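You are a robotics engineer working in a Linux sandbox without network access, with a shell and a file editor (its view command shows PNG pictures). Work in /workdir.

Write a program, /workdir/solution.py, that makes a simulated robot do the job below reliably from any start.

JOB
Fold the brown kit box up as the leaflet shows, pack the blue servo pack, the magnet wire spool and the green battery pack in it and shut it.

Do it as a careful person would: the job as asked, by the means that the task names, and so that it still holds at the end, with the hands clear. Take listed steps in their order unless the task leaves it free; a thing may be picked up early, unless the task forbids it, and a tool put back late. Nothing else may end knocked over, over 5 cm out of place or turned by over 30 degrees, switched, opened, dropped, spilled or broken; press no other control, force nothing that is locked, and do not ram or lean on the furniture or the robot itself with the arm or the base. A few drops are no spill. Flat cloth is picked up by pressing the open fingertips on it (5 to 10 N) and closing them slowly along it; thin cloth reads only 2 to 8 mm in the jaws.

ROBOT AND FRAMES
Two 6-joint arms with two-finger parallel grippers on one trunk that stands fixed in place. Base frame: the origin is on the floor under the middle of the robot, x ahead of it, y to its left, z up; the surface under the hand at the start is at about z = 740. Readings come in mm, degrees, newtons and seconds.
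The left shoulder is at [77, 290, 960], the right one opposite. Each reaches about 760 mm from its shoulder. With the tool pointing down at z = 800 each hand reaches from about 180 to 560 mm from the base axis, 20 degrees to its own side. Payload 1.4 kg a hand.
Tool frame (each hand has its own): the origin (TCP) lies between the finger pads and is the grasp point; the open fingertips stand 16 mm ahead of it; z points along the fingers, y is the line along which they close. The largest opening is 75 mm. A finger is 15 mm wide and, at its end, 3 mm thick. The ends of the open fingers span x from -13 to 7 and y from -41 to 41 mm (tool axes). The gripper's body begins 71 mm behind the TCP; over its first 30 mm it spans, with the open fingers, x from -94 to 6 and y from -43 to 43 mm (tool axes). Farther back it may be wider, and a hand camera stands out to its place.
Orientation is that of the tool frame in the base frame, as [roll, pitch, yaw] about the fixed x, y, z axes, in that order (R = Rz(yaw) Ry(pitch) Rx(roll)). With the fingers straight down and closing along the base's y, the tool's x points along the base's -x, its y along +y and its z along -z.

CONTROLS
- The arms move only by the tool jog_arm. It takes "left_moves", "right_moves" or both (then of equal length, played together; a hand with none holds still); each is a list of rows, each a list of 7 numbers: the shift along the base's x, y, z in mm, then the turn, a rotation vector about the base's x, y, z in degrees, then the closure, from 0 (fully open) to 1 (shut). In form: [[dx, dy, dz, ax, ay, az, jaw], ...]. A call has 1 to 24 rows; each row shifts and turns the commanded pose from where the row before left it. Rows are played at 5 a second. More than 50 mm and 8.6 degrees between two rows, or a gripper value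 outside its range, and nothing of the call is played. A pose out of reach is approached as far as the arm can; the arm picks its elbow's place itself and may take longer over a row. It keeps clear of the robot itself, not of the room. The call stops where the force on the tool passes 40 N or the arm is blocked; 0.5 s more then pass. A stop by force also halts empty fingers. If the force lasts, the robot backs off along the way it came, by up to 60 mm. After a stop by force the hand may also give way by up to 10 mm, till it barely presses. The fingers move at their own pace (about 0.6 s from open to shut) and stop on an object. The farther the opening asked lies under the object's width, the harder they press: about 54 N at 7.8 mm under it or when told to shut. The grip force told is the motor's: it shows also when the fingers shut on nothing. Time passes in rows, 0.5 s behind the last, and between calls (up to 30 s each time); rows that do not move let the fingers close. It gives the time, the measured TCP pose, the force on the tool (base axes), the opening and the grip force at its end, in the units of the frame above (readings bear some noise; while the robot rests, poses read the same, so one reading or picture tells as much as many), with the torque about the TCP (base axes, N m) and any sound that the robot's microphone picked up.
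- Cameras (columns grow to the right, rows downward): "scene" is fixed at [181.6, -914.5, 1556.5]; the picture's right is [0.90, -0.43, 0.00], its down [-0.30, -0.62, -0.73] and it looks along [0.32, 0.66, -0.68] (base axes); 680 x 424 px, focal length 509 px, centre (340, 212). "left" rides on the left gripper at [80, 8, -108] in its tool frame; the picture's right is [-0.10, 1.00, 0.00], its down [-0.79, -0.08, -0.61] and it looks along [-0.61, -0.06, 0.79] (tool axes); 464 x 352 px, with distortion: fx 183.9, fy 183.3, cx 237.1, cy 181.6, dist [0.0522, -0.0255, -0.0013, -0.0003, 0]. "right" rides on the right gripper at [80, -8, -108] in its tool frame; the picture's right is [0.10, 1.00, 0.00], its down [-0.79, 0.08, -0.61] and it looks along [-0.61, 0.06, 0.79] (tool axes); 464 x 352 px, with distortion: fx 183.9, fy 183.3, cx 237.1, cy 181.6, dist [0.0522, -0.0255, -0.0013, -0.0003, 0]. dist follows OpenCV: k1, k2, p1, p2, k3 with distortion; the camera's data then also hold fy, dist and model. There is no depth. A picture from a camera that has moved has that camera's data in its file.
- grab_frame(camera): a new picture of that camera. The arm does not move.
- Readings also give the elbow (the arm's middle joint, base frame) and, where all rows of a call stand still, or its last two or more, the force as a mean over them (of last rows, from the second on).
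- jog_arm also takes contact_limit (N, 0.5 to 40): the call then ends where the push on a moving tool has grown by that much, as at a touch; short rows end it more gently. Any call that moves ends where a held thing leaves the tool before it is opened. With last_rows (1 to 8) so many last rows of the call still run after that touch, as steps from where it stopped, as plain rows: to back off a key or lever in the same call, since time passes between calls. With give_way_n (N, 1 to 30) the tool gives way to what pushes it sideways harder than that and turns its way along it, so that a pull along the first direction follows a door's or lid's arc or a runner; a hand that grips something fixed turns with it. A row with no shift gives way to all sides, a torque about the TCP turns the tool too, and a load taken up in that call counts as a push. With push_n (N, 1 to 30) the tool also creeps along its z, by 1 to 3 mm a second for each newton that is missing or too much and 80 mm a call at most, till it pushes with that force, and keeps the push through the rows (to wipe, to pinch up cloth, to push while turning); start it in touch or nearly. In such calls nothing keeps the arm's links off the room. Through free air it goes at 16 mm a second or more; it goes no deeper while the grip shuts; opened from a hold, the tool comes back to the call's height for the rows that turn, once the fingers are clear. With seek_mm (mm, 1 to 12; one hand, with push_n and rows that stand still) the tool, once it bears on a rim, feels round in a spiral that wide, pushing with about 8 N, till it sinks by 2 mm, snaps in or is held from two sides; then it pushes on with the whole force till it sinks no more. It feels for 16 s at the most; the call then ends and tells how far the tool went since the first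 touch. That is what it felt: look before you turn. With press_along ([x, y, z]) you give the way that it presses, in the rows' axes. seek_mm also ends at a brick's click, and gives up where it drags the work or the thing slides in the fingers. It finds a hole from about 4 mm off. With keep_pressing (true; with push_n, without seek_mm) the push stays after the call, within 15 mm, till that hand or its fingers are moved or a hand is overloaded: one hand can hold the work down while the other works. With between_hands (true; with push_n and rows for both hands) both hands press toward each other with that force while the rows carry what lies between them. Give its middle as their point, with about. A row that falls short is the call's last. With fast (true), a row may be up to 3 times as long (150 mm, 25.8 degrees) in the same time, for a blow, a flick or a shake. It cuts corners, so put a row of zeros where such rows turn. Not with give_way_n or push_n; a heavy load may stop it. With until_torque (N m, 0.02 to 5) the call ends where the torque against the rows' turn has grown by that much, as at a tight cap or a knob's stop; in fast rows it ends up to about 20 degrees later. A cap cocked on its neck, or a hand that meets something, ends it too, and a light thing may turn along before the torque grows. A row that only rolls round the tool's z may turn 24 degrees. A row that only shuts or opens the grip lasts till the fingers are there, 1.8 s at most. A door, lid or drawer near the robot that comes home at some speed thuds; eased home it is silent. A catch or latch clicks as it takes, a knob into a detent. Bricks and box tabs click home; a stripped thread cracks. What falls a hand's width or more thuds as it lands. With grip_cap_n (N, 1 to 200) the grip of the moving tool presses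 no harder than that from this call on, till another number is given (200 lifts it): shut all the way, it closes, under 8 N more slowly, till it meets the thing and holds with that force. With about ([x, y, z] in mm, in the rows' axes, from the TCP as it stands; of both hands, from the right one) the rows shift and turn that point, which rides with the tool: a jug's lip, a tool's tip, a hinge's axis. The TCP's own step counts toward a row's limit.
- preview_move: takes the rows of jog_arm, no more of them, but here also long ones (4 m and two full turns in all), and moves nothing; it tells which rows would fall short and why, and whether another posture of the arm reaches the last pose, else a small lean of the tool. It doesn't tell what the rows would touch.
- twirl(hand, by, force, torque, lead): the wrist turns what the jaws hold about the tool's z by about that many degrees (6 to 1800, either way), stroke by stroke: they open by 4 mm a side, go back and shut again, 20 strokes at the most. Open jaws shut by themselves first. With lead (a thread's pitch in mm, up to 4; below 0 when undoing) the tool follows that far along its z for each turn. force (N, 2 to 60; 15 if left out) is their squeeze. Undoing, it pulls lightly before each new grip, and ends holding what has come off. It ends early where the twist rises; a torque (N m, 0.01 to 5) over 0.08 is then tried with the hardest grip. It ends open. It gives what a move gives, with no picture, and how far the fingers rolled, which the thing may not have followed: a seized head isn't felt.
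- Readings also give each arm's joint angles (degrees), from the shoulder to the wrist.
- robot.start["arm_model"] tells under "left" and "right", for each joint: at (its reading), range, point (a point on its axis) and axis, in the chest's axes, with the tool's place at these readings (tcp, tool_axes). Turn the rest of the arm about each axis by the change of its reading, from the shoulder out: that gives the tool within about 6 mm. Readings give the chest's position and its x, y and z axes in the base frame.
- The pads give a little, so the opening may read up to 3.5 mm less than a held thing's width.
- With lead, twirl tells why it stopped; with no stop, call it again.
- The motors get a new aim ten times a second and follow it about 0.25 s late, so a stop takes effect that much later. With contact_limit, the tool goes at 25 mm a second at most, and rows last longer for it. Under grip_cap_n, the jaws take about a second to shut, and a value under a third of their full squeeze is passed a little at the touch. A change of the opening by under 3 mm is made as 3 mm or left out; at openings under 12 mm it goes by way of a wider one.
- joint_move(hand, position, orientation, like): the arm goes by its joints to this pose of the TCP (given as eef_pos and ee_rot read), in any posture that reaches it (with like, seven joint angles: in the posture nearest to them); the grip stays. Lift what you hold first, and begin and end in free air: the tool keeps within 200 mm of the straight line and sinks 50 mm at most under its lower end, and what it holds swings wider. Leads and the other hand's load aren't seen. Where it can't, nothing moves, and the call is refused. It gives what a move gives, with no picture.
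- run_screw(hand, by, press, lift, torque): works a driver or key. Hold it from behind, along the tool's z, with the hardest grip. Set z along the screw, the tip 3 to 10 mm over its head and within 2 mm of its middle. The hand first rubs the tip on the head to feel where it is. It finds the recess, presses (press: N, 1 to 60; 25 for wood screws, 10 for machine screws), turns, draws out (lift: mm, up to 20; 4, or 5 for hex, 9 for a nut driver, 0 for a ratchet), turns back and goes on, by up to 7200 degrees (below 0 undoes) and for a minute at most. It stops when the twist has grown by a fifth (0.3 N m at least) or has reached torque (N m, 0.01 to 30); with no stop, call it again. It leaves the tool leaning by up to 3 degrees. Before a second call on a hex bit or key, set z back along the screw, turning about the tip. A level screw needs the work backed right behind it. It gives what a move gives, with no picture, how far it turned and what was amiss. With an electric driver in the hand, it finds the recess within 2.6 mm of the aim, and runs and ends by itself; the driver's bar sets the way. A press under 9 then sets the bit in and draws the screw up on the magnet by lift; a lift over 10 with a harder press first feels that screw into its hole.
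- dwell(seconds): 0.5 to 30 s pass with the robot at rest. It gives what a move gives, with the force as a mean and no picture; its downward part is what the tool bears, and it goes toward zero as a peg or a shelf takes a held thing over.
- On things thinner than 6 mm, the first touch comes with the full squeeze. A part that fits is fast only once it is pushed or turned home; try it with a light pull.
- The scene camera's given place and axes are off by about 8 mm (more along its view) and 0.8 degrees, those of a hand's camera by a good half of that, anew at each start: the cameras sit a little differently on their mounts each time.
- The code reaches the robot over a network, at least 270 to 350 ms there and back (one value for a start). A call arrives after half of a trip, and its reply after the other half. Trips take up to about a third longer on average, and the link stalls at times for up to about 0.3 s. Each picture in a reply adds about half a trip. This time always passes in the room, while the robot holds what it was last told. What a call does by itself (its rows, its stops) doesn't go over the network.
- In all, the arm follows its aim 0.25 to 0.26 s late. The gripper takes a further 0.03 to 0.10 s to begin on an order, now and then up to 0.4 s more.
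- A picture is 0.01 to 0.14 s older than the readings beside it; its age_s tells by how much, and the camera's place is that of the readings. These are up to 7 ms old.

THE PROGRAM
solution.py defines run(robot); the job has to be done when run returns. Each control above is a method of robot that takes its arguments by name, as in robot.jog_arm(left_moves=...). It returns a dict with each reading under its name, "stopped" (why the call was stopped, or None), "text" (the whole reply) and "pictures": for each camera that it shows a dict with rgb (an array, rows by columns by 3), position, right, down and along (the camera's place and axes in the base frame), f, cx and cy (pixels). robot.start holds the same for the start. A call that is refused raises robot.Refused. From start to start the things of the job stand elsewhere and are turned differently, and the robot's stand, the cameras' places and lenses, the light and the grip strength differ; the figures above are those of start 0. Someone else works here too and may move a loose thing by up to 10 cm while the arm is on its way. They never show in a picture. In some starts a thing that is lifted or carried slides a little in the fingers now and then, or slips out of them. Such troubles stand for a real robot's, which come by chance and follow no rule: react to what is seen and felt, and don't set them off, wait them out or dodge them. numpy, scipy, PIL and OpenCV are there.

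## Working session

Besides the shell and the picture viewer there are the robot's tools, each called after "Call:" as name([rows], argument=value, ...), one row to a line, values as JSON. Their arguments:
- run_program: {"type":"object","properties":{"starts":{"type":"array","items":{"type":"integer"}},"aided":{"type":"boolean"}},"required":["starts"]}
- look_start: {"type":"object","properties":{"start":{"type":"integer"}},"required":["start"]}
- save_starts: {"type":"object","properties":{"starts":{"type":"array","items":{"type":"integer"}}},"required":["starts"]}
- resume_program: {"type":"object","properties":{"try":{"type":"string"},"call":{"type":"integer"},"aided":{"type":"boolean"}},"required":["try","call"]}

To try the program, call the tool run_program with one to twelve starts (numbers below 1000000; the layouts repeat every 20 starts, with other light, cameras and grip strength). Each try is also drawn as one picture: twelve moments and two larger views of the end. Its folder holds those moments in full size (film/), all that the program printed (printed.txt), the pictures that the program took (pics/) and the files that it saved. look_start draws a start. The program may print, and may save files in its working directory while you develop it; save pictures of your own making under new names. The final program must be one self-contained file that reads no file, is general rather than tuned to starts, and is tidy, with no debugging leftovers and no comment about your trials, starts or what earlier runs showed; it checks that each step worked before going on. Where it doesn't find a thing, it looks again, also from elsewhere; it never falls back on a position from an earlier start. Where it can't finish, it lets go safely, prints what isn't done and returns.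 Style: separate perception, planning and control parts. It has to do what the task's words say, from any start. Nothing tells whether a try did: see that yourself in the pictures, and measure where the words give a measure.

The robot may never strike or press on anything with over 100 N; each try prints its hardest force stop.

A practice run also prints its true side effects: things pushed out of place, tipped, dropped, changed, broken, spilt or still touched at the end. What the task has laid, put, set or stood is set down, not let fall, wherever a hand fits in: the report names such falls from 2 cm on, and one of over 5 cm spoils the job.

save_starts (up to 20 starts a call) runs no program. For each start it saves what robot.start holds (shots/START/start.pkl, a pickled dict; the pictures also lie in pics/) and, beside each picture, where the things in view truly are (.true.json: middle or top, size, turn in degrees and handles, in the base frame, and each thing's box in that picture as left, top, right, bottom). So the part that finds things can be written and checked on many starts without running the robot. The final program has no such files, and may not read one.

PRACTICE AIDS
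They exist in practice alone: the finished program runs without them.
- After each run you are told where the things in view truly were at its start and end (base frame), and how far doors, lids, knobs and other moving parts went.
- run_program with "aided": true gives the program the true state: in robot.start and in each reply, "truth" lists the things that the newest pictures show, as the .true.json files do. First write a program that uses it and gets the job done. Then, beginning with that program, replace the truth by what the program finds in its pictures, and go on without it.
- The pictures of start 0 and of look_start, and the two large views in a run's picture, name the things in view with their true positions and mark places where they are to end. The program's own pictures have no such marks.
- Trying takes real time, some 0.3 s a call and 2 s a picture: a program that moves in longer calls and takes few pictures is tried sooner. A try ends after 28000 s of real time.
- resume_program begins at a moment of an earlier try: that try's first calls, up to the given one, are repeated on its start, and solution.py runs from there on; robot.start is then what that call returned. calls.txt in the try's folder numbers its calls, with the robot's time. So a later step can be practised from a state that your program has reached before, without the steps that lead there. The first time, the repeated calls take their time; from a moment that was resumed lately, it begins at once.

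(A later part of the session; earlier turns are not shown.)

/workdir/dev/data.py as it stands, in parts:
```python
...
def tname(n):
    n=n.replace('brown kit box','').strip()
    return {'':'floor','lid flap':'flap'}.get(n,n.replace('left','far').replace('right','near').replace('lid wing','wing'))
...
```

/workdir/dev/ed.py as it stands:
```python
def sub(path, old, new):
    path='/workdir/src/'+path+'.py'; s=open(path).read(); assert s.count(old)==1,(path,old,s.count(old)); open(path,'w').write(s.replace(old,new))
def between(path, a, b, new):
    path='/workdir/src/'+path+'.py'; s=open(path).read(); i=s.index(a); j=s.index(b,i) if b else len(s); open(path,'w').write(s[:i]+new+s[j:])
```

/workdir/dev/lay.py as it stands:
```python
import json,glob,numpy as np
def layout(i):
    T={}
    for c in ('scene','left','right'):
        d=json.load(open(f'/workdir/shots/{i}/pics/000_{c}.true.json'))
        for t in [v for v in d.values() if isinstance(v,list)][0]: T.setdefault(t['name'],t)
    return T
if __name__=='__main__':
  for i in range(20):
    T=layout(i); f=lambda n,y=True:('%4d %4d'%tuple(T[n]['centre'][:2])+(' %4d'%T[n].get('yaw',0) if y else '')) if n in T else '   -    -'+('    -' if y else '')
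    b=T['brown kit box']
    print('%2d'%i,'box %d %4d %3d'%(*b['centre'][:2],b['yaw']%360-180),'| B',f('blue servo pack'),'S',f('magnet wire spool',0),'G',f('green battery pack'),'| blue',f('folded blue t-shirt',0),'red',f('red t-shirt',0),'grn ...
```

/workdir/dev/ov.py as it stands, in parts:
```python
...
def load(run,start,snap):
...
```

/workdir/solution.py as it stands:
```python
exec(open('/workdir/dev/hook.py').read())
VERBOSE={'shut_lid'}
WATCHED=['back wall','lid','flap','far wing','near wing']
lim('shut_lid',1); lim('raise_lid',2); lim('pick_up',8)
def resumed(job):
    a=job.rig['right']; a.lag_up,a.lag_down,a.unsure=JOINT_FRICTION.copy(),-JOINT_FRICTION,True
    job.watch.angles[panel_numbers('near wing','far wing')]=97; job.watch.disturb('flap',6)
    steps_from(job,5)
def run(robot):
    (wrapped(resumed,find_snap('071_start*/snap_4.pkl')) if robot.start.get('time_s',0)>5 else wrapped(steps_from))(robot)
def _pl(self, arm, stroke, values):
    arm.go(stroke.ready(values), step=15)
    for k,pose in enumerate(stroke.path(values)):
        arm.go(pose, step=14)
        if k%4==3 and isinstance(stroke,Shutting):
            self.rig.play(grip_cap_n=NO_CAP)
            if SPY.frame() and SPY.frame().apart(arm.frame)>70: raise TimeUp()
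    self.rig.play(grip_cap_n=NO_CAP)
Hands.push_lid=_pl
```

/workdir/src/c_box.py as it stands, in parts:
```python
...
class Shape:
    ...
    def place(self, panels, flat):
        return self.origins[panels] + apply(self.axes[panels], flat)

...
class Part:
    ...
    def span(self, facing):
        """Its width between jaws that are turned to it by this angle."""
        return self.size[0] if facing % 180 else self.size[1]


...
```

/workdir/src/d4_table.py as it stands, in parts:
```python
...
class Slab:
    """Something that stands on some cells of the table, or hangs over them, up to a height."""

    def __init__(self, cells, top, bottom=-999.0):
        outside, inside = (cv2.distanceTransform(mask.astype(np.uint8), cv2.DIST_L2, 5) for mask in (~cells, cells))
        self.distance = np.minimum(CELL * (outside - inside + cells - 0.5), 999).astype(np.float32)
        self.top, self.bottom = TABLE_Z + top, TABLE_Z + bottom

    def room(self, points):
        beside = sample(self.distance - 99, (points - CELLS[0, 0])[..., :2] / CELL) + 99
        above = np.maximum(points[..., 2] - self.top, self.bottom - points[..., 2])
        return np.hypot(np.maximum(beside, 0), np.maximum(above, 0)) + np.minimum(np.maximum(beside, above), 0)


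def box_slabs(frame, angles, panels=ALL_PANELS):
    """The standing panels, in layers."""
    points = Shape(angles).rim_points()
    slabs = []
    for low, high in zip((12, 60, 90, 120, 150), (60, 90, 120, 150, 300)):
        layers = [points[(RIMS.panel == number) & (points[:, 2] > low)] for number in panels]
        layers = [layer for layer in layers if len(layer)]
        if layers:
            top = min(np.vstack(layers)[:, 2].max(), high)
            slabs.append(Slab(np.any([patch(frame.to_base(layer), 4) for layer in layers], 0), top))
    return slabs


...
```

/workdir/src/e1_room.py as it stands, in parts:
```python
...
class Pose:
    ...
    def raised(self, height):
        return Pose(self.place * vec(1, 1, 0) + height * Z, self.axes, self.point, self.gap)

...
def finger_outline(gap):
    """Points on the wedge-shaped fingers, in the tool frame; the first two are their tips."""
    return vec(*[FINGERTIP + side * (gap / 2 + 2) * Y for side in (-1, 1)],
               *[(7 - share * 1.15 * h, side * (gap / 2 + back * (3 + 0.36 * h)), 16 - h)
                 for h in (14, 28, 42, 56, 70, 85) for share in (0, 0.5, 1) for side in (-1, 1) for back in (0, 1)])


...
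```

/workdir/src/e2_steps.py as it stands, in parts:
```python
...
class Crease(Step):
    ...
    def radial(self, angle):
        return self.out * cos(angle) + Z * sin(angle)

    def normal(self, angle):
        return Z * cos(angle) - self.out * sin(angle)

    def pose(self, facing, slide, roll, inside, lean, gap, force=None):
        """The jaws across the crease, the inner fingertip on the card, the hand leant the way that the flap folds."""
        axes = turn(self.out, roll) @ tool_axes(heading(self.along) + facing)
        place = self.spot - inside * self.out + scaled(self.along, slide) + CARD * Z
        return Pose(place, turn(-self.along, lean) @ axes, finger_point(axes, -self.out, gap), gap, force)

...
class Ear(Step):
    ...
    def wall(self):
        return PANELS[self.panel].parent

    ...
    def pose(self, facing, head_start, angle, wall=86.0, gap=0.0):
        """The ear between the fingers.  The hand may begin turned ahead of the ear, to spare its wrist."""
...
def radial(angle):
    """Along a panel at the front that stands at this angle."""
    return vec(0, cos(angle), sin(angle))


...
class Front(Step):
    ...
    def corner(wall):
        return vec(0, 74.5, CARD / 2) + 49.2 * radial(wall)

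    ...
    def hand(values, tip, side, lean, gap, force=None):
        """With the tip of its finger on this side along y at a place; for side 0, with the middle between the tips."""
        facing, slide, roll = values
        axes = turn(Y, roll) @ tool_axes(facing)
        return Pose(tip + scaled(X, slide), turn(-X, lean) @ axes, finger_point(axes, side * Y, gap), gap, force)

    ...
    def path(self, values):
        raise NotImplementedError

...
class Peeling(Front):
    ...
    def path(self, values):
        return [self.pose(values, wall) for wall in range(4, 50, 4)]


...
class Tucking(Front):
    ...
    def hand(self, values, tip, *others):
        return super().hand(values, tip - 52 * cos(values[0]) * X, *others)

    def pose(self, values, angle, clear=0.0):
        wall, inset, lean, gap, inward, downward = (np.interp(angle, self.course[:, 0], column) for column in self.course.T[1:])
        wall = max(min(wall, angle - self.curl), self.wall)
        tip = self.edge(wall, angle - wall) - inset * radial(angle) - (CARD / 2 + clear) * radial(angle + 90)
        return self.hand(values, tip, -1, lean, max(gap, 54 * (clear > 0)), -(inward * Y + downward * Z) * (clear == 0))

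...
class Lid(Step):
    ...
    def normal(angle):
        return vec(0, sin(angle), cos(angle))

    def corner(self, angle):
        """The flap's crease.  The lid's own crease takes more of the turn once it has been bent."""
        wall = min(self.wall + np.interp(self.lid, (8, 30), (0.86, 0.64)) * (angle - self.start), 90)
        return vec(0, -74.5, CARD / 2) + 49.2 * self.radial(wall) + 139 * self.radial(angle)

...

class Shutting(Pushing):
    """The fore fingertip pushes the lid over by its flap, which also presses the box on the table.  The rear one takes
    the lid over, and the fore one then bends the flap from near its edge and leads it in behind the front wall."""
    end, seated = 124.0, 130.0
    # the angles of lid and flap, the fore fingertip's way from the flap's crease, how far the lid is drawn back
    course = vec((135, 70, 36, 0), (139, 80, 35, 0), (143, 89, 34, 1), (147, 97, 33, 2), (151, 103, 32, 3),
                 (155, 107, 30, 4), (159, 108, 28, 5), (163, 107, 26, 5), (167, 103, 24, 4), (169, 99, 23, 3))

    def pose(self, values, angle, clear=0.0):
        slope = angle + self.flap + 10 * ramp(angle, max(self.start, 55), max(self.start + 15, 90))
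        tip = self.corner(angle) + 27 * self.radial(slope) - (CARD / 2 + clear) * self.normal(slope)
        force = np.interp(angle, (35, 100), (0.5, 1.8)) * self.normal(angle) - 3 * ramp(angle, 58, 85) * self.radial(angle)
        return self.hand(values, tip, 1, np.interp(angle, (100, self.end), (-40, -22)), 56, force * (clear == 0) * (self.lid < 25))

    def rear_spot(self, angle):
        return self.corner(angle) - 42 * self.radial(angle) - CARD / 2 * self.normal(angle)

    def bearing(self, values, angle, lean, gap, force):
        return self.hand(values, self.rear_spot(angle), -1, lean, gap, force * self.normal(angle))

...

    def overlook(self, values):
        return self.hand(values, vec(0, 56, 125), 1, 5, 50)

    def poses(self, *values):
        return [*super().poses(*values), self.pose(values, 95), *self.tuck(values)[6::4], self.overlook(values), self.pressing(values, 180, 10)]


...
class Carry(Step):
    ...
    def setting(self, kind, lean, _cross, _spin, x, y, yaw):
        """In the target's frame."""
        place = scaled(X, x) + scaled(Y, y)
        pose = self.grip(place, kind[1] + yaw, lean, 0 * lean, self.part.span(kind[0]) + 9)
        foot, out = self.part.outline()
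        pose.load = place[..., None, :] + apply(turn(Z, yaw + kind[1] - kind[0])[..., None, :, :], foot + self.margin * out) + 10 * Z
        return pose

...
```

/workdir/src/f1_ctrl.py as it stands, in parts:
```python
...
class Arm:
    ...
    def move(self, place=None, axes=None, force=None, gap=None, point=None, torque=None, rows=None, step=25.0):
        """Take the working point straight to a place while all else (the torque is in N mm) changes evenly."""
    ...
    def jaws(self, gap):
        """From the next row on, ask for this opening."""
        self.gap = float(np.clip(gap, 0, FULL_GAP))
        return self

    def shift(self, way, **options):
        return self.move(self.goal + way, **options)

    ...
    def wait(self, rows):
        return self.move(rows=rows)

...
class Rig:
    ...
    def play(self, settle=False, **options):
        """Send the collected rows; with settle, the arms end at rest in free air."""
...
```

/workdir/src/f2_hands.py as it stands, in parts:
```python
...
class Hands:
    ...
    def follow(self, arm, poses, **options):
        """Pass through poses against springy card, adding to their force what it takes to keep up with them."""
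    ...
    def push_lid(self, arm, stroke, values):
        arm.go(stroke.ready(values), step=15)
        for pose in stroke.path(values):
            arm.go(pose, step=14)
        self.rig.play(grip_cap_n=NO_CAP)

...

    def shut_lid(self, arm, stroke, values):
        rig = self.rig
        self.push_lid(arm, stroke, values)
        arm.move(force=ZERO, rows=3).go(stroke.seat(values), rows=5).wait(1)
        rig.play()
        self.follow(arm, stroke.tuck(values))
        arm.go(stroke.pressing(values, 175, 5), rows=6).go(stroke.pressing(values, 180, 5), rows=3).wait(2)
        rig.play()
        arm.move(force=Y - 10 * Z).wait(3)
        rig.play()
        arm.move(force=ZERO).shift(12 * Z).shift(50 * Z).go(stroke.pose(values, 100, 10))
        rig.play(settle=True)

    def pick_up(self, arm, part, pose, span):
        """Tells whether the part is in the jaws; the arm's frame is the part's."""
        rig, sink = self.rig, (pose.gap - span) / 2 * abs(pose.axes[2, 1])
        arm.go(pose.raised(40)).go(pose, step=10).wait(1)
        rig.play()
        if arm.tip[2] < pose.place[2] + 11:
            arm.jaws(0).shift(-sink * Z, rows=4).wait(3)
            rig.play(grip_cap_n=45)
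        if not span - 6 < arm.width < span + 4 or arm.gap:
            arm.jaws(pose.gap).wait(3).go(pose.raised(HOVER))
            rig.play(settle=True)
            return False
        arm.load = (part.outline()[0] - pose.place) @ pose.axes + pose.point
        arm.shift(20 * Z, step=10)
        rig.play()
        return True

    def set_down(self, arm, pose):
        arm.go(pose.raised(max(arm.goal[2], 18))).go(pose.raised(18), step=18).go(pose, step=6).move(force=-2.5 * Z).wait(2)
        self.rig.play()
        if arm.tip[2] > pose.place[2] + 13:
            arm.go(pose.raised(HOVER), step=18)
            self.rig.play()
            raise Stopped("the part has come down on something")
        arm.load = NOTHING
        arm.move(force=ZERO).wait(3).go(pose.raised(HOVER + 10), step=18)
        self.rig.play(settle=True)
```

View /workdir/view/a.png

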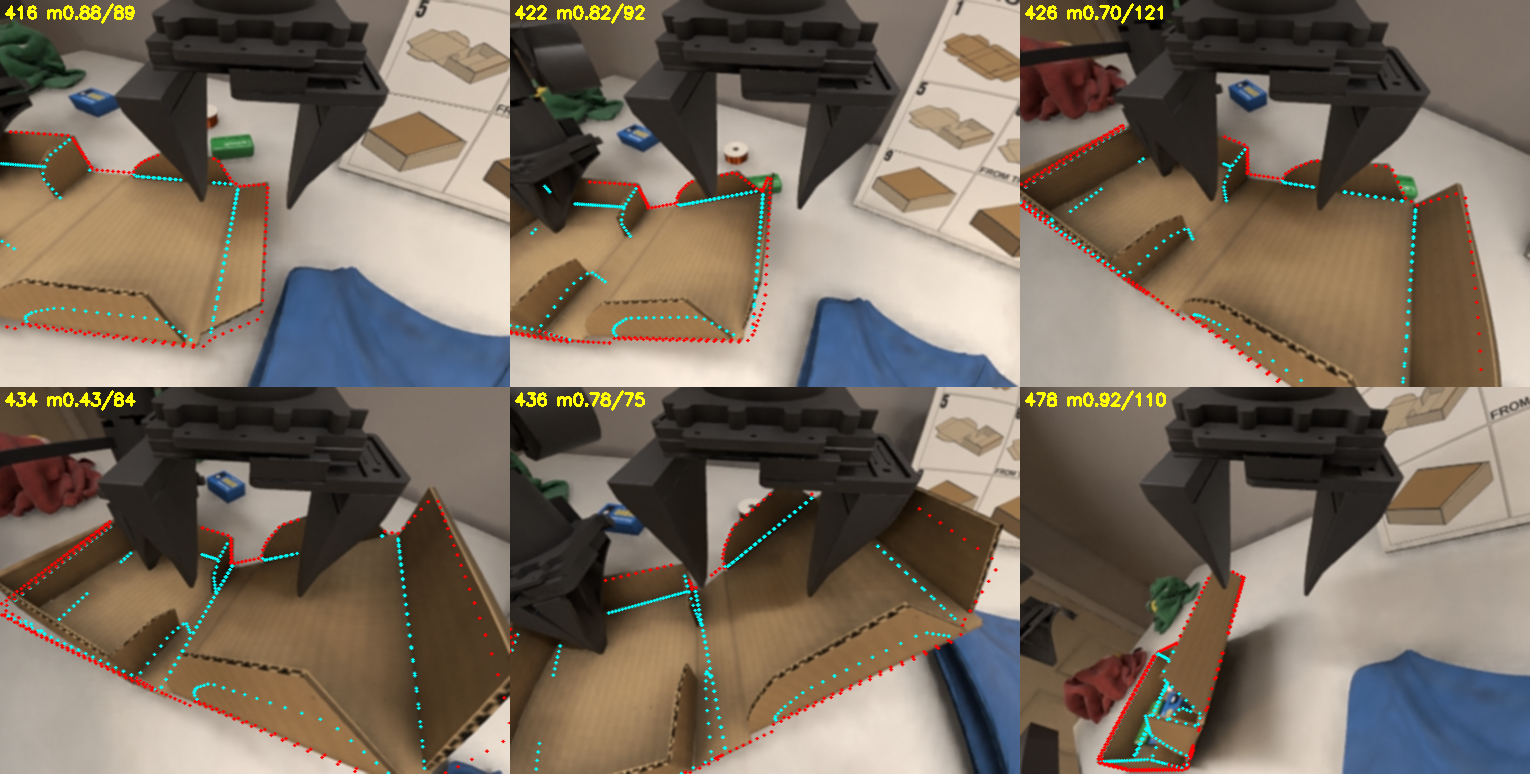

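```bash
cd /workdir; python - <<'EOF'
import sys; sys.path.insert(0,'/workdir/dev')
from data import *
for run in (76,77):
  log=pickle.load(open('/workdir/runs/%03d_start12/log.pkl'%run,'rb'))
  for i in (410,412,413,414,416,422,426,434,436,437,438,446):
    k,kw,r=log[i-404]; T={tname(t['name']):t for t in r.get('truth',[])}
    print(run,i,k,{n:t['centre'] for n,t in T.items() if n in('floor','near wing','far wing','near side','far side','front wall')}, r.get('left_contact_force'))
EOF
python dev/rp.py 77 12 411 438 | grep " l n" | cut -c1-130
```

```text
76 410 grab_frame {'floor': [326.0, 52.0, 741.0], 'far side': [404.0, 83.0, 766.0], 'front wall': [298.0, 121.0, 766.0], 'near side': [248.0, 20.0, 766.0], 'far wing': [471.0, -101.0, 760.0]} None
76 412 grab_frame {'floor': [326.0, 52.0, 741.0], 'far side': [404.0, 83.0, 766.0], 'front wall': [298.0, 121.0, 766.0], 'near side': [248.0, 20.0, 766.0]} None
76 413 jog_arm {'floor': [326.0, 52.0, 741.0], 'front wall': [298.0, 121.0, 766.0], 'far side': [404.0, 83.0, 766.0], 'near side': [248.0, 20.0, 766.0]} [-2.7, -0.1, 24.8]
76 414 joint_move {'floor': [326.0, 52.0, 741.0], 'front wall': [298.0, 121.0, 766.0], 'far side': [404.0, 83.0, 766.0], 'near side': [248.0, 20.0, 766.0]} [-4.0, 1.3, 25.3]
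76 416 grab_frame {'floor': [327.0, 51.0, 741.0], 'front wall': [298.0, 121.0, 766.0], 'far side': [405.0, 83.0, 766.0], 'near side': [248.0, 20.0, 766.0]} None
76 422 jog_arm {'floor': [327.0, 51.0, 741.0], 'front wall': [299.0, 121.0, 766.0], 'far side': [405.0, 83.0, 766.0], 'near side': [249.0, 20.0, 766.0]} [-1.3, 0.0, 23.5]
76 426 jog_arm {'floor': [328.0, 51.0, 741.0], 'front wall': [300.0, 120.0, 766.0], 'far side': [406.0, 83.0, 766.0], 'near side': [250.0, 18.0, 766.0], 'far wing': [469.0, -89.0, 799.0]} [-2.0, 0.3, 23.4]
76 434 grab_frame {'floor': [329.0, 51.0, 741.0], 'front wall': [300.0, 120.0, 766.0], 'far side': [406.0, 83.0, 766.0], 'near side': [251.0, 18.0, 766.0]} None
76 436 jog_arm {'floor': [329.0, 51.0, 741.0], 'near wing': [319.0, -127.0, 830.0], 'far wing': [462.0, -68.0, 830.0]} [-0.2, -0.9, -3.0]
76 437 jog_arm {'floor': [329.0, 51.0, 741.0], 'near wing': [319.0, -127.0, 830.0], 'front wall': [300.0, 120.0, 766.0]} [0.2, -0.3, -1.1]
76 438 jog_arm {'floor': [329.0, 51.0, 741.0], 'far side': [406.0, 83.0, 766.0], 'near wing': [319.0, -127.0, 830.0], 'far wing': [462.0, -68.0, 830.0], 'front wall': [300.0, 120.0, 766.0]} [-2.8, 0.6, -0.2]
76 446 jog_arm {'floor': [329.0, 51.0, 741.0], 'near side': [251.0, 18.0, 766.0], 'front wall': [300.0, 120.0, 766.0], 'far side': [406.0, 83.0, 766.0], 'near wing': [319.0, -127.0, 830.0]} [0.3, 0.7, -1.9]
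77 410 grab_frame {'floor': [327.0, 51.0, 742.0], 'far side': [405.0, 83.0, 766.0], 'front wall': [298.0, 120.0, 766.0], 'near side': [248.0, 19.0, 766.0], 'far wing': [472.0, -102.0, 760.0]} None
77 412 grab_frame {'floor': [327.0, 51.0, 742.0], 'far side': [405.0, 83.0, 766.0], 'front wall': [298.0, 120.0, 766.0], 'near side': [248.0, 19.0, 766.0]} None
77 413 jog_arm {'floor': [328.0, 52.0, 758.0], 'far side': [410.0, 85.0, 765.0], 'front wall': [305.0, 123.0, 782.0], 'near side': [256.0, 22.0, 799.0]} [-3.0, 3.0, 24.9]
77 414 joint_move {'floor': [329.0, 52.0, 758.0], 'far side': [410.0, 85.0, 765.0], 'front wall': [305.0, 123.0, 782.0], 'near side': [256.0, 23.0, 799.0]} [-3.5, 3.3, 25.3]
77 416 grab_frame {'floor': [329.0, 52.0, 758.0], 'far side': [410.0, 85.0, 765.0], 'front wall': [305.0, 123.0, 782.0], 'near side': [257.0, 23.0, 799.0], 'near wing': [336.0, -157.0, 792.0]} None
77 422 grab_frame {'floor': [328.0, 53.0, 757.0], 'far side': [410.0, 84.0, 765.0], 'front wall': [306.0, 124.0, 781.0], 'near side': [255.0, 25.0, 797.0], 'near wing': [332.0, -142.0, 829.0]} None
77 426 grab_frame {'floor': [329.0, 52.0, 757.0], 'far side': [411.0, 83.0, 765.0], 'front wall': [307.0, 124.0, 781.0], 'near wing': [334.0, -142.0, 829.0], 'far wing': [475.0, -88.0, 800.0]} None
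77 434 grab_frame {'floor': [332.0, 52.0, 757.0], 'far side': [413.0, 83.0, 765.0], 'front wall': [309.0, 124.0, 781.0], 'near wing': [333.0, -120.0, 857.0], 'far wing': [475.0, -66.0, 829.0]} None
77 436 grab_frame {'floor': [332.0, 52.0, 757.0], 'far side': [414.0, 83.0, 765.0], 'front wall': [310.0, 123.0, 781.0], 'near wing': [333.0, -120.0, 857.0], 'far wing': [475.0, -66.0, 829.0]} None
77 437 jog_arm {'floor': [336.0, 53.0, 741.0], 'far side': [415.0, 84.0, 766.0], 'far wing': [469.0, -73.0, 824.0], 'front wall': [309.0, 123.0, 766.0], 'near wing': [325.0, -130.0, 824.0], 'near side': [258.0, 23.0, 766.0]} [0.1, 0.4, -1.5]
77 438 jog_arm {'floor': [336.0, 53.0, 741.0], 'far wing': [469.0, -73.0, 824.0], 'near wing': [325.0, -130.0, 824.0], 'far side': [415.0, 84.0, 766.0], 'near side': [258.0, 23.0, 766.0]} [2.8, -0.8, 1.5]
77 446 grab_frame {'floor': [336.0, 53.0, 741.0], 'near side': [258.0, 23.0, 766.0], 'near wing': [325.0, -130.0, 824.0], 'front wall': [309.0, 123.0, 766.0], 'far side': [415.0, 84.0, 766.0]} None
411 l n13 [8 13 70][8 13 70] z[-15 -10] w0/0 G13 F[2 -3 -1] (327,51,22)  
413 l n6 [12 18 15][12 18 15] z[-14 -9] w0/0 G12 F[-2 4 25] (328,52,22)  
437 l n5 [7 11 76][7 11 76] z[-13 -12] w0/0 G13 F[0 0 -2] (336,53,21)  
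438 l n12 [44 255 169][71 325 169] z[1 -0] w74/75 G0 F[2 -2 2] (336,53,21)  
```

```bash
cd /workdir; cat /tmp/dry_all.txt | cut -c1-330; python - <<'EOF'
exec(open('/workdir/dev/hook.py').read())
s=Shutting(36,4,60)
for an,f,a,d,dr in [(131,60,36,46,0),(132,66,39,46,0),(134,75,44,46,0),(137,85,49,46,1),(140,94,52,46,2),(144,102,53,45,3),(149,107,52,44,4),(154,109,51,42,5),(159,109,50,39,6),(163,107,50,35,6),(167,103,50,30,5),(170,98,50,25,4)]:
    _,ah,ri=a*s.radial(an)+min(d,40)*s.radial(an+f)+CARD/2*(s.normal(an)-s.normal(an+f)); c=np.hypot(ah,ri); e=max(d-40,0)
    lean=np.degrees(np.arctan2(-ri,ah)+np.arcsin(e/c)); gap=np.sqrt(c*c-e*e); rear=s.corner(an)-(a+dr)*s.radial(an)-CARD/2*s.normal(an)
    print(an,f,'a',a+dr,'lean %.0f tilt %.0f gap %.0f'%(lean,lean-an+180,gap),'rear',rear[1:].round(0),'fore',(rear+gap*s.radial(180+lean))[1:].round(0),'edge',(s.corner(an)+40*s.radial(an+f)-dr*s.radial(an))[1:].round(0))
EOF
```

```text
0 (365,3,-9) -11>22 | (404,38,-14) -19>23 | (289,70,12) -49>20 | (285,11,15) -1>24 | PICK_UP blue servo pack l [180, 180] 28 -3 3 0 -0 2 room 7 44 | SET_DOWN  l [180, 180] 28 -3 3 0 -0 2 room 7 | PICK_UP green battery pack r [0, 0] -5 1 2 1 -1 -1 room 5 32 | SET_DOWN  r [0, 0] -5 1 2 1 -1 -1 room 5 | end  cpu 38  t=317/842
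1 (366,-34,-7) 1>21 | (356,-50,-12) -4>19 | (393,-5,-19) -18>24 | (344,30,5) -24>20 | PICK_UP blue servo pack r [0, 0] 26 -2 -1 1 -0 2 room 4 44 | SET_DOWN  r [0, 0] 26 -2 -1 1 -0 2 room 4 | PICK_UP green battery pack r [0, 0] 1 3 -5 -0 -1 -1 room 4 32 | SET_DOWN  r [0, 0] 1 3 -5 -0 -1 -1 room 4 | end  cpu 76  t=304/814
2 (356,62,0) -33>24 | (378,56,-15) -60>7 | (378,93,-7) -11>23 | (355,109,16) -42>16 | (290,-20,1) -42>24 | PICK_UP green battery pack r [180, 0] -3 -1 1 0 1 -1 room 5 32 | SET_DOWN  r [180, 0] -3 -1 1 0 1 -1 room 5 | end  cpu 134  t=320/866
3 (356,30,2) -16>24 | (338,3,-20) -22>24 | (420,39,-16) -17>23 | (287,71,14) -44>20 | (285,11,15) -1>24 | PICK_UP green battery pack r [0, 0] -5 0 2 1 -1 -1 room 5 32 | SET_DOWN  r [0, 0] -5 0 2 1 -1 -1 room 5 | end  cpu 172  t=311/831
4 (366,-34,-7) -25>21 | (356,-50,-12) -4>19 | (393,-5,-19) -18>24 | (344,30,5) -24>20 | PICK_UP blue servo pack l [0, 0] 19 -1 -0 -0 -1 2 room 6 44 | SET_DOWN  l [0, 0] 19 -1 -0 -0 -1 2 room 6 | PICK_UP green battery pack r [0, 0] -3 1 -1 0 -2 -1 room 6 32 | SET_DOWN  r [0, 0] -3 1 -1 0 -2 -1 room 6 | end  cpu 210  t=309/846
5 (365,3,-9) -4>22 | (392,3,-15) -12>21 | (389,43,-13) -15>24 | (301,68,14) -45>20 | (290,-20,1) -1>24 | PICK_UP blue servo pack l [180, 180] 10 -0 -1 0 2 3 room 4 44 | SET_DOWN  l [180, 180] 10 -0 -1 0 2 3 room 4 | PICK_UP green battery pack r [180, 0] -1 0 1 -0 1 -1 room 5 32 | SET_DOWN  r [180, 0] -1 0 1 -0 1 -1 room 5 | end 
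6 (366,-34,-7) -29>21 | (380,-35,-16) -14>5 | (400,27,-16) -1>24 | (339,37,9) 3>20 | PICK_UP blue servo pack l [0, 0] -8 1 2 1 -0 2 room 6 44 | SET_DOWN  l [0, 0] -8 1 2 1 -0 2 room 6 | PICK_UP green battery pack r [0, 0] 16 3 -1 -0 -1 1 room 7 32 | SET_DOWN  r [0, 0] 16 3 -1 -0 -1 1 room 7 | end  cpu 309  t=323/878
7 (366,-34,-7) 2>21 | (356,-50,-12) -4>19 | (387,6,-17) -18>24 | (344,30,5) -9>20 | PICK_UP blue servo pack l [0, 180] -11 1 1 1 -1 0 room 4 44 | SET_DOWN  l [0, 180] -11 1 1 1 -1 0 room 4 | PICK_UP green battery pack r [180, 0] 21 2 -3 -2 -1 -1 room 2 32 | SET_DOWN  r [180, 0] 21 2 -3 -2 -1 -1 room 2 | end  cpu 347  t=314/865
8 (356,62,0) -0>24 | (359,46,-26) -14>22 | (371,90,-3) -9>23 | (273,116,29) -47>20 | (285,11,15) -9>24 | PICK_UP blue servo pack l [0, 0] -14 0 0 0 -0 0 room 5 44 | SET_DOWN  l [0, 0] -14 0 0 0 -0 0 room 5 | PICK_UP green battery pack r [180, 0] -5 0 1 1 -1 -2 room 5 32 | SET_DOWN  r [180, 0] -5 0 1 1 -1 -2 room 5 | end  cpu 385
9 (409,105,25) -37>17 | (355,56,4) -86>24 | (436,45,-13) -37>8 | (383,111,18) -84>16 | (341,-91,-5) -52>24 | PICK_UP blue servo pack l [0, 0] 18 0 1 0 -1 1 room 4 44 | SET_DOWN  l [0, 0] 18 0 1 0 -1 1 room 4 | PICK_UP green battery pack r [0, 0] -4 1 1 1 -1 -2 room 6 32 | SET_DOWN  r [0, 0] -4 1 1 1 -1 -2 room 6 | end  cpu 445  
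10 (421,-43,-9) -22>16 | (424,-50,-16) 3>16 | (360,-38,2) 9>13 | (406,-50,-7) -37>-12 | TUCK_FRONT  l 0 0 -1 room -8 | PRESS_HOME  l 0 0 -1 room -8 | (444,37,-13) -1>18 | (351,35,10) -2>20 | PICK_UP blue servo pack l [0, 0] 11 -1 1 -0 -1 2 room 4 44 | SET_DOWN  l [0, 0] 11 -1 1 -0 -1 2 room 4 | PICK_UP green battery pack r [180,
11 (361,74,1) -14>19 | (378,56,-15) -60>7 | (378,93,-7) -11>23 | (355,109,16) -42>16 | (290,-20,1) -42>24 | PICK_UP blue servo pack l [0, 0] -3 1 1 1 2 -1 room 7 44 | SET_DOWN  l [0, 0] -3 1 1 1 2 -1 room 7 | PICK_UP green battery pack r [180, 0] -6 -2 2 -1 0 -1 room 3 32 | SET_DOWN  r [180, 0] -6 -2 2 -1 0 -1 room 3 | end  cpu 
13 (412,82,27) 5>23 | (362,62,4) -79>14 | (424,54,-16) -37>2 | (400,88,-3) -6>23 | (450,118,-11) 7>16 | (383,111,18) -38>16 | (341,-91,-5) -52>24 | PICK_UP blue servo pack l [0, 0] 18 0 1 0 -1 1 room 4 44 | SET_DOWN  l [0, 0] 18 0 1 0 -1 1 room 4 | PICK_UP magnet wire spool r [0, 0] 50 -0 -50 0 2 -42 room 2 48 | SET_DOWN  r [0, 
14 (364,140,1) -2>22 | (324,115,1) -32>15 | (335,100,-20) -51>24 | (265,118,29) -14>24 | (291,137,28) 1>16 | (285,11,15) -25>24 | PICK_UP green battery pack l [180, 0] -4 1 -1 -0 -1 1 room 5 32 | SET_DOWN  l [180, 0] -4 1 -1 -0 -1 1 room 5 | end  cpu 674  t=318/868
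16 (331,108,-0) 9>17 | (396,103,-14) -60>15 | (345,143,1) -9>22 | (312,148,21) -37>16 | (290,-20,1) -53>24 | PICK_UP green battery pack l [0, 0] 1 -0 1 1 0 -0 room 3 32 | SET_DOWN  l [0, 0] 1 -0 1 1 0 -0 room 3 | end  cpu 716  t=329/907
17 (367,61,-3) -12>17 | (378,56,-15) -21>7 | (378,93,-7) -11>23 | (355,109,16) -42>16 | (290,-20,1) -42>24 | PICK_UP blue servo pack l [180, 180] 19 1 1 1 0 6 room 4 44 | SET_DOWN  l [180, 180] 19 1 1 1 0 6 room 4 | PICK_UP green battery pack r [180, 0] 1 2 -2 -0 1 1 room 3 32 | SET_DOWN  r [180, 0] 1 2 -2 -0 1 1 room 3 | end  c
18 (366,-34,-7) -15>21 | (341,-88,-16) -43>13 | (397,-3,-20) -8>24 | (300,31,18) 6>22 | PICK_UP blue servo pack r [0, 0] -14 0 1 -0 -0 2 room 5 44 | SET_DOWN  r [0, 0] -14 0 1 -0 -0 2 room 5 | end  cpu 807  t=311/833
19 (336,107,-1) -65>15 | (396,103,-14) -60>15 | (345,143,1) -9>22 | (312,148,21) -37>16 | (290,-20,1) -53>24 | PICK_UP blue servo pack l [180, 0] -11 -6 -3 0 -0 -1 room 4 44 | SET_DOWN  l [180, 0] -11 -6 -3 0 -0 -1 room 4 | end  cpu 847  t=323/882
131 60 a 36 lean -12 tilt 37 gap 67 rear [ -8. 129.] fore [ 57. 143.] edge [ 56. 148.]
132 66 a 39 lean -9 tilt 39 gap 67 rear [ -9. 126.] fore [ 58. 137.] edge [ 57. 141.]
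134 75 a 44 lean -6 tilt 40 gap 68 rear [ -9. 120.] fore [ 58. 126.] edge [ 57. 131.]
137 85 a 50 lean -1 tilt 42 gap 67 rear [-10. 112.] fore [ 57. 113.] edge [ 56. 118.]
140 94 a 54 lean 5 tilt 45 gap 65 rear [-10. 106.] fore [ 55. 101.] edge [ 54. 106.]
144 102 a 56 lean 10 tilt 46 gap 61 rear [ -8. 100.] fore [52. 90.] edge [52. 94.]
149 107 a 56 lean 17 tilt 48 gap 58 rear [-4. 94.] fore [51. 78.] edge [51. 81.]
154 109 a 56 lean 21 tilt 47 gap 56 rear [-0. 88.] fore [51. 68.] edge [51. 70.]
159 109 a 56 lean 24 tilt 45 gap 55 rear [ 3. 82.] fore [52. 59.] edge [51. 58.]
163 107 a 56 lean 24 tilt 41 gap 54 rear [ 4. 76.] fore [54. 54.] edge [53. 49.]
167 103 a 55 lean 22 tilt 35 gap 54 rear [ 7. 71.] fore [57. 51.] edge [56. 41.]
170 98 a 54 lean 19 tilt 29 gap 55 rear [ 9. 67.] fore [61. 49.] edge [60. 34.]
```

```bash
cd /workdir; cat > /tmp/e3.py <<'EOF'
exec(open('/workdir/dev/ed.py').read())
between('e2_steps','class Shutting(Pushing):','    def pose(self, values, angle, clear=0.0):\n        slope = angle + self.flap + 10','''class Shutting(Pushing):
    """The fore fingertip pushes the lid over by its flap, which also presses the box on the table.  The rear one takes
    the lid over; the fore finger then catches the flap's edge, bends it and leads it in behind the front wall."""
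    end = 124.0
    # the lid's angle, the rear fingertip's way from the flap's crease, the hand's lean against the lid, the opening
    course = vec((131, 36, 37, 75), (132, 39, 39, 67), (134, 44, 40, 67), (137, 50, 42, 67), (140, 54, 45, 64), (144, 56, 46, 61),
                 (149, 56, 48, 57), (154, 56, 47, 54), (159, 56, 44, 54), (163, 56, 40, 51), (167, 55, 35, 51), (170, 54, 29, 54))

''')
between('e2_steps','    def rear_spot(self, angle):','    def overlook(self, values):','''    def bearing(self, values, angle, overlap, tilt, gap, force=1.0):
        tip = self.corner(angle) - overlap * self.radial(angle) - CARD / 2 * self.normal(angle)
        return self.hand(values, tip, -1, min(angle + tilt - 180, 23), gap, force * self.normal(angle))

    def seat(self, values, least):
        return self.bearing(values, least, 36, 19, FULL_GAP)

    def tuck(self, values, least):
        return [self.bearing(values, max(angle, least), *others) for angle, *others in self.course]

    def pressing(self, values, angle, force):
        return self.bearing(values, angle, 50, -6, 58, force)

''')
sub('e2_steps','*self.tuck(values)[6::4]','*self.tuck(values, 0)[7::2]')
between('f2_hands','    def shut_lid(self, arm, stroke, values):','    def pick_up(','''    def tuck_flap(self, arm, stroke, values, least):
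        """Take the lid over at this angle, and press it down with its flap inside.  Tells whether it went down."""
        rig, pressed = self.rig, stroke.pressing(values, 180, 5)
        arm.move(force=ZERO, rows=3).go(stroke.seat(values, least), rows=6).wait(1)
        rig.play()
        self.follow(arm, stroke.tuck(values, least))
        arm.go(stroke.pressing(values, 175, 4), rows=6).go(pressed, rows=3).wait(2)
        rig.play()
        return arm.tip[2] < pressed.place[2] + 13

    def shut_lid(self, arm, stroke, values):
        self.push_lid(arm, stroke, values)
        if any(self.tuck_flap(arm, stroke, values, least) for least in (130, 146, 146)):
            arm.move(force=Y - 10 * Z).wait(3)
            self.rig.play()
        arm.move(force=ZERO).shift(12 * Z).shift(50 * Z).go(stroke.pose(values, 100, 10))
        self.rig.play(settle=True)

''')
sub('e1_room','''               *[(7 - share * 1.15 * h, side * (gap / 2 + back * (3 + 0.36 * h)), 16 - h)
                 for h in (14, 28, 42, 56, 70, 85) for share in (0, 0.5, 1) for side in (-1, 1) for back in (0, 1)])''','''               *[(7 - share * 1.15 * h, side * (gap / 2 + back * (3 + 0.36 * h)), 16 - h)
                 for share, step in ((0, 14), (0.5, 14), (1, 4)) for h in range(14, 87, step) for side in (-1, 1) for back in (0, 1)])''')
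sub('d4_table','''    """Something that stands on some cells of the table, or hangs over them, up to a height."""

    def __init__(self, cells, top, bottom=-999.0):''','''    """Something that stands on some cells of the table, or hangs over them, up to a height.  Reaching into thin
    walls counts double, as it can't go deep."""

    def __init__(self, cells, top, bottom=-999.0, thin=False):''')
sub('d4_table','CELL * (outside - inside + cells - 0.5), 999)','CELL * (outside - inside + cells - 0.5) * (1 + thin * cells), 999)')
sub('d4_table','for layer in layers], 0), top))','for layer in layers], 0), top, thin=low < 50))')
sub('e2_steps','self.part.span(kind[0]) + 9)','self.part.span(kind[0]) + 1)')
sub('f2_hands','arm.move(force=ZERO).wait(3).go(pose.raised(HOVER + 10), step=18)','arm.jaws(pose.gap + 8).move(force=ZERO).wait(3).go(pose.raised(HOVER + 10), gap=arm.gap, step=18)')
EOF
python /tmp/e3.py; sed -i "s/VERBOSE={'shut_lid'}/VERBOSE={'tuck_flap'}/" solution.py; (python dev/dry.py "[12,7,10]" > /tmp/d1.txt &  python dev/dry.py "[15,1,13]" > /tmp/d2.txt; wait); cat /tmp/d1.txt /tmp/d2.txt | cut -c1-520; grep -h "PRESS_DOWN\|PICK_UP\|SHUT_LID" /tmp/dry/{12,7,15,1}/out.txt | cut -c1-90
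```

```text
12 (368,70,-2) 9>17 | (348,58,-16) -14>14 | (378,93,-7) -12>23 | (301,119,26) -42>19 | (295,-38,5) -21>24 | PICK_UP green battery pack r [0, 0] 1 3 0 1 -1 -2 room 6 32 | SET_DOWN  r [0, 0] 1 3 0 1 -1 -2 room 6 | end  cpu 47  t=319/866
7 (366,-34,-7) 2>21 | (356,-50,-12) -3>19 | (387,6,-17) -18>24 | (339,37,9) -9>20 | PICK_UP green battery pack r [180, 0] 5 -1 -3 0 0 -2 room 4 32 | SET_DOWN  r [180, 0] 5 -1 -3 0 0 -2 room 4 | end  cpu 87  t=311/851
10 (421,-43,-9) -22>16 | (424,-50,-16) 3>16 | (360,-38,2) 9>13 | (406,-50,-7) -37>-12 | TUCK_FRONT  l 0 0 -1 room -8 | PRESS_HOME  l 0 0 -1 room -8 | (444,37,-13) -1>18 | (339,37,9) -2>20 | PICK_UP blue servo pack l [0, 0] 18 -1 0 -1 2 -5 room 7 44 | SET_DOWN  l [0, 0] 18 -1 0 -1 2 -5 room 7 | end  cpu 154  t=346/949
15 (383,12,-18) -60>20 | (421,52,-19) -4>23 | (301,68,14) -14>20 | (340,-88,-6) -6>24 | end  cpu 46  t=326/882
1 (366,-34,-7) 1>21 | (356,-50,-12) -3>19 | (393,-5,-19) -18>24 | (339,37,9) -24>20 | PICK_UP blue servo pack l [180, 0] 2 1 1 1 3 -1 room 5 44 | SET_DOWN  l [180, 0] 2 1 1 1 3 -1 room 5 | end  cpu 89  t=316/851
13 (412,82,27) 5>23 | (362,62,4) -79>14 | (424,54,-16) -37>3 | (400,88,-3) -12>23 | (450,118,-11) 7>16 | (383,111,18) -38>16 | (341,-72,-1) -58>24 | PICK_UP green battery pack r [180, 0] 16 1 0 -0 1 0 room 7 32 | SET_DOWN  r [180, 0] 16 1 0 -0 1 0 room 7 | end  cpu 162  t=355/983
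96/256 PRESS_DOWN  l 135 -14 8 26 2 8 room 24
110/300 PRESS_DOWN  r -180 1 0 -20 -2 1 room 24
129/368 PRESS_DOWN  r -30 2 -0 166 6 -20 room 19
155/436 PRESS_DOWN  r -180 0 -2 -13 0 -0 room 24
251/694 PRESS_DOWN  l 20 28 -7 15 -3 10 room 9
270/755 PICK_UP blue servo pack l [0, 0] -3 1 0 0 3 0 room 13 44
277/774 PICK_UP magnet wire spool l [0, 0] 26 0 68 1 -0 -5 room 24 48
286/801 PICK_UP green battery pack r [0, 0] 1 3 0 1 -1 -2 room 6 32
295/825 SHUT_LID  r 0 1 -2 room 24
101/279 PRESS_DOWN  l 135 -4 7 21 2 8 room 24
115/325 PRESS_DOWN  r -180 1 2 -15 1 -1 room 24
133/389 PRESS_DOWN  r -30 -14 -7 -61 -5 0 room 18
158/454 PRESS_DOWN  r -180 2 1 -7 1 -1 room 24
248/695 PRESS_DOWN  l 20 20 -8 16 2 10 room 10
263/743 PICK_UP blue servo pack l [0, 0] -8 3 -3 1 1 6 room 10 44
271/767 PICK_UP magnet wire spool r [0, 0] 30 -0 89 -0 -0 2 room 24 48
278/786 PICK_UP green battery pack r [180, 0] 5 -1 -3 0 0 -2 room 4 32
287/810 SHUT_LID  r 0 -3 -20 room 21
101/275 PRESS_DOWN  l 135 3 14 22 -7 5 room 24
115/319 PRESS_DOWN  r -180 -3 0 4 -0 -2 room 24
134/389 PRESS_DOWN  r -30 3 -7 149 7 -26 room 22
160/455 PRESS_DOWN  r -180 0 2 2 2 0 room 24
252/698 PRESS_DOWN  l 20 -3 2 -6 8 13 room 8
271/757 PICK_UP blue servo pack l [270, 270] 28 0 -0 -2 -5 -2 room 24 66
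278/776 PICK_UP blue servo pack l [0, 0] 9 0 1 -1 4 -2 room 14 44
285/795 PICK_UP magnet wire spool l [0, 0] 41 1 -52 -1 -0 7 room 24 48
293/818 PICK_UP green battery pack r [180, 0] 20 1 -0 1 -1 0 room 8 32
302/842 SHUT_LID  r 0 1 -2 room 24
96/253 PRESS_DOWN  l 135 -4 7 21 2 8 room 24
110/299 PRESS_DOWN  r -180 1 2 -15 1 -1 room 24
128/363 PRESS_DOWN  r -30 -14 -7 -61 -5 0 room 18
153/427 PRESS_DOWN  r -180 2 1 -7 1 -1 room 24
244/670 PRESS_DOWN  l 20 20 -8 16 2 10 room 10
259/718 PICK_UP blue servo pack l [0, 0] 30 4 -3 28 -30 7 room 24 44
267/739 PICK_UP blue servo pack l [180, 0] 2 1 1 1 3 -1 room 5 44
276/765 PICK_UP magnet wire spool r [0, 0] 30 1 89 -1 -0 -0 room 24 48
283/785 PICK_UP green battery pack r [0, 0] 4 -2 4 -0 -0 -2 room 8 32
292/809 SHUT_LID  r 0 -3 -20 room 21
```

```bash
cd /workdir; cat solution.py; ls runs | tail -5; wc -l src/*
```

```text
exec(open('/workdir/dev/hook.py').read())
VERBOSE={'tuck_flap'}
WATCHED=['back wall','lid','flap','far wing','near wing']
lim('shut_lid',1); lim('raise_lid',2); lim('pick_up',8)
def resumed(job):
    a=job.rig['right']; a.lag_up,a.lag_down,a.unsure=JOINT_FRICTION.copy(),-JOINT_FRICTION,True
    job.watch.angles[panel_numbers('near wing','far wing')]=97; job.watch.disturb('flap',6)
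    steps_from(job,5)
def run(robot):
    (wrapped(resumed,find_snap('071_start*/snap_4.pkl')) if robot.start.get('time_s',0)>5 else wrapped(steps_from))(robot)
def _pl(self, arm, stroke, values):
    arm.go(stroke.ready(values), step=15)
    for k,pose in enumerate(stroke.path(values)):
        arm.go(pose, step=14)
        if k%4==3 and isinstance(stroke,Shutting):
            self.rig.play(grip_cap_n=NO_CAP)
            if SPY.frame() and SPY.frame().apart(arm.frame)>70: raise TimeUp()
    self.rig.play(grip_cap_n=NO_CAP)
Hands.push_lid=_pl
073_start12
074_start12
075_start12
076_start12
077_start12
   123 src/a_geom.py
   107 src/b_kin.py
   151 src/c_box.py
   107 src/d1_sight.py
   186 src/d2_fit.py
    67 src/d3_calib.py
    95 src/d4_table.py
   147 src/d5_watch.py
   211 src/e1_room.py
   503 src/e2_steps.py
   230 src/f1_ctrl.py
   267 src/f2_hands.py
   445 src/g_job.py
  2639 total
```

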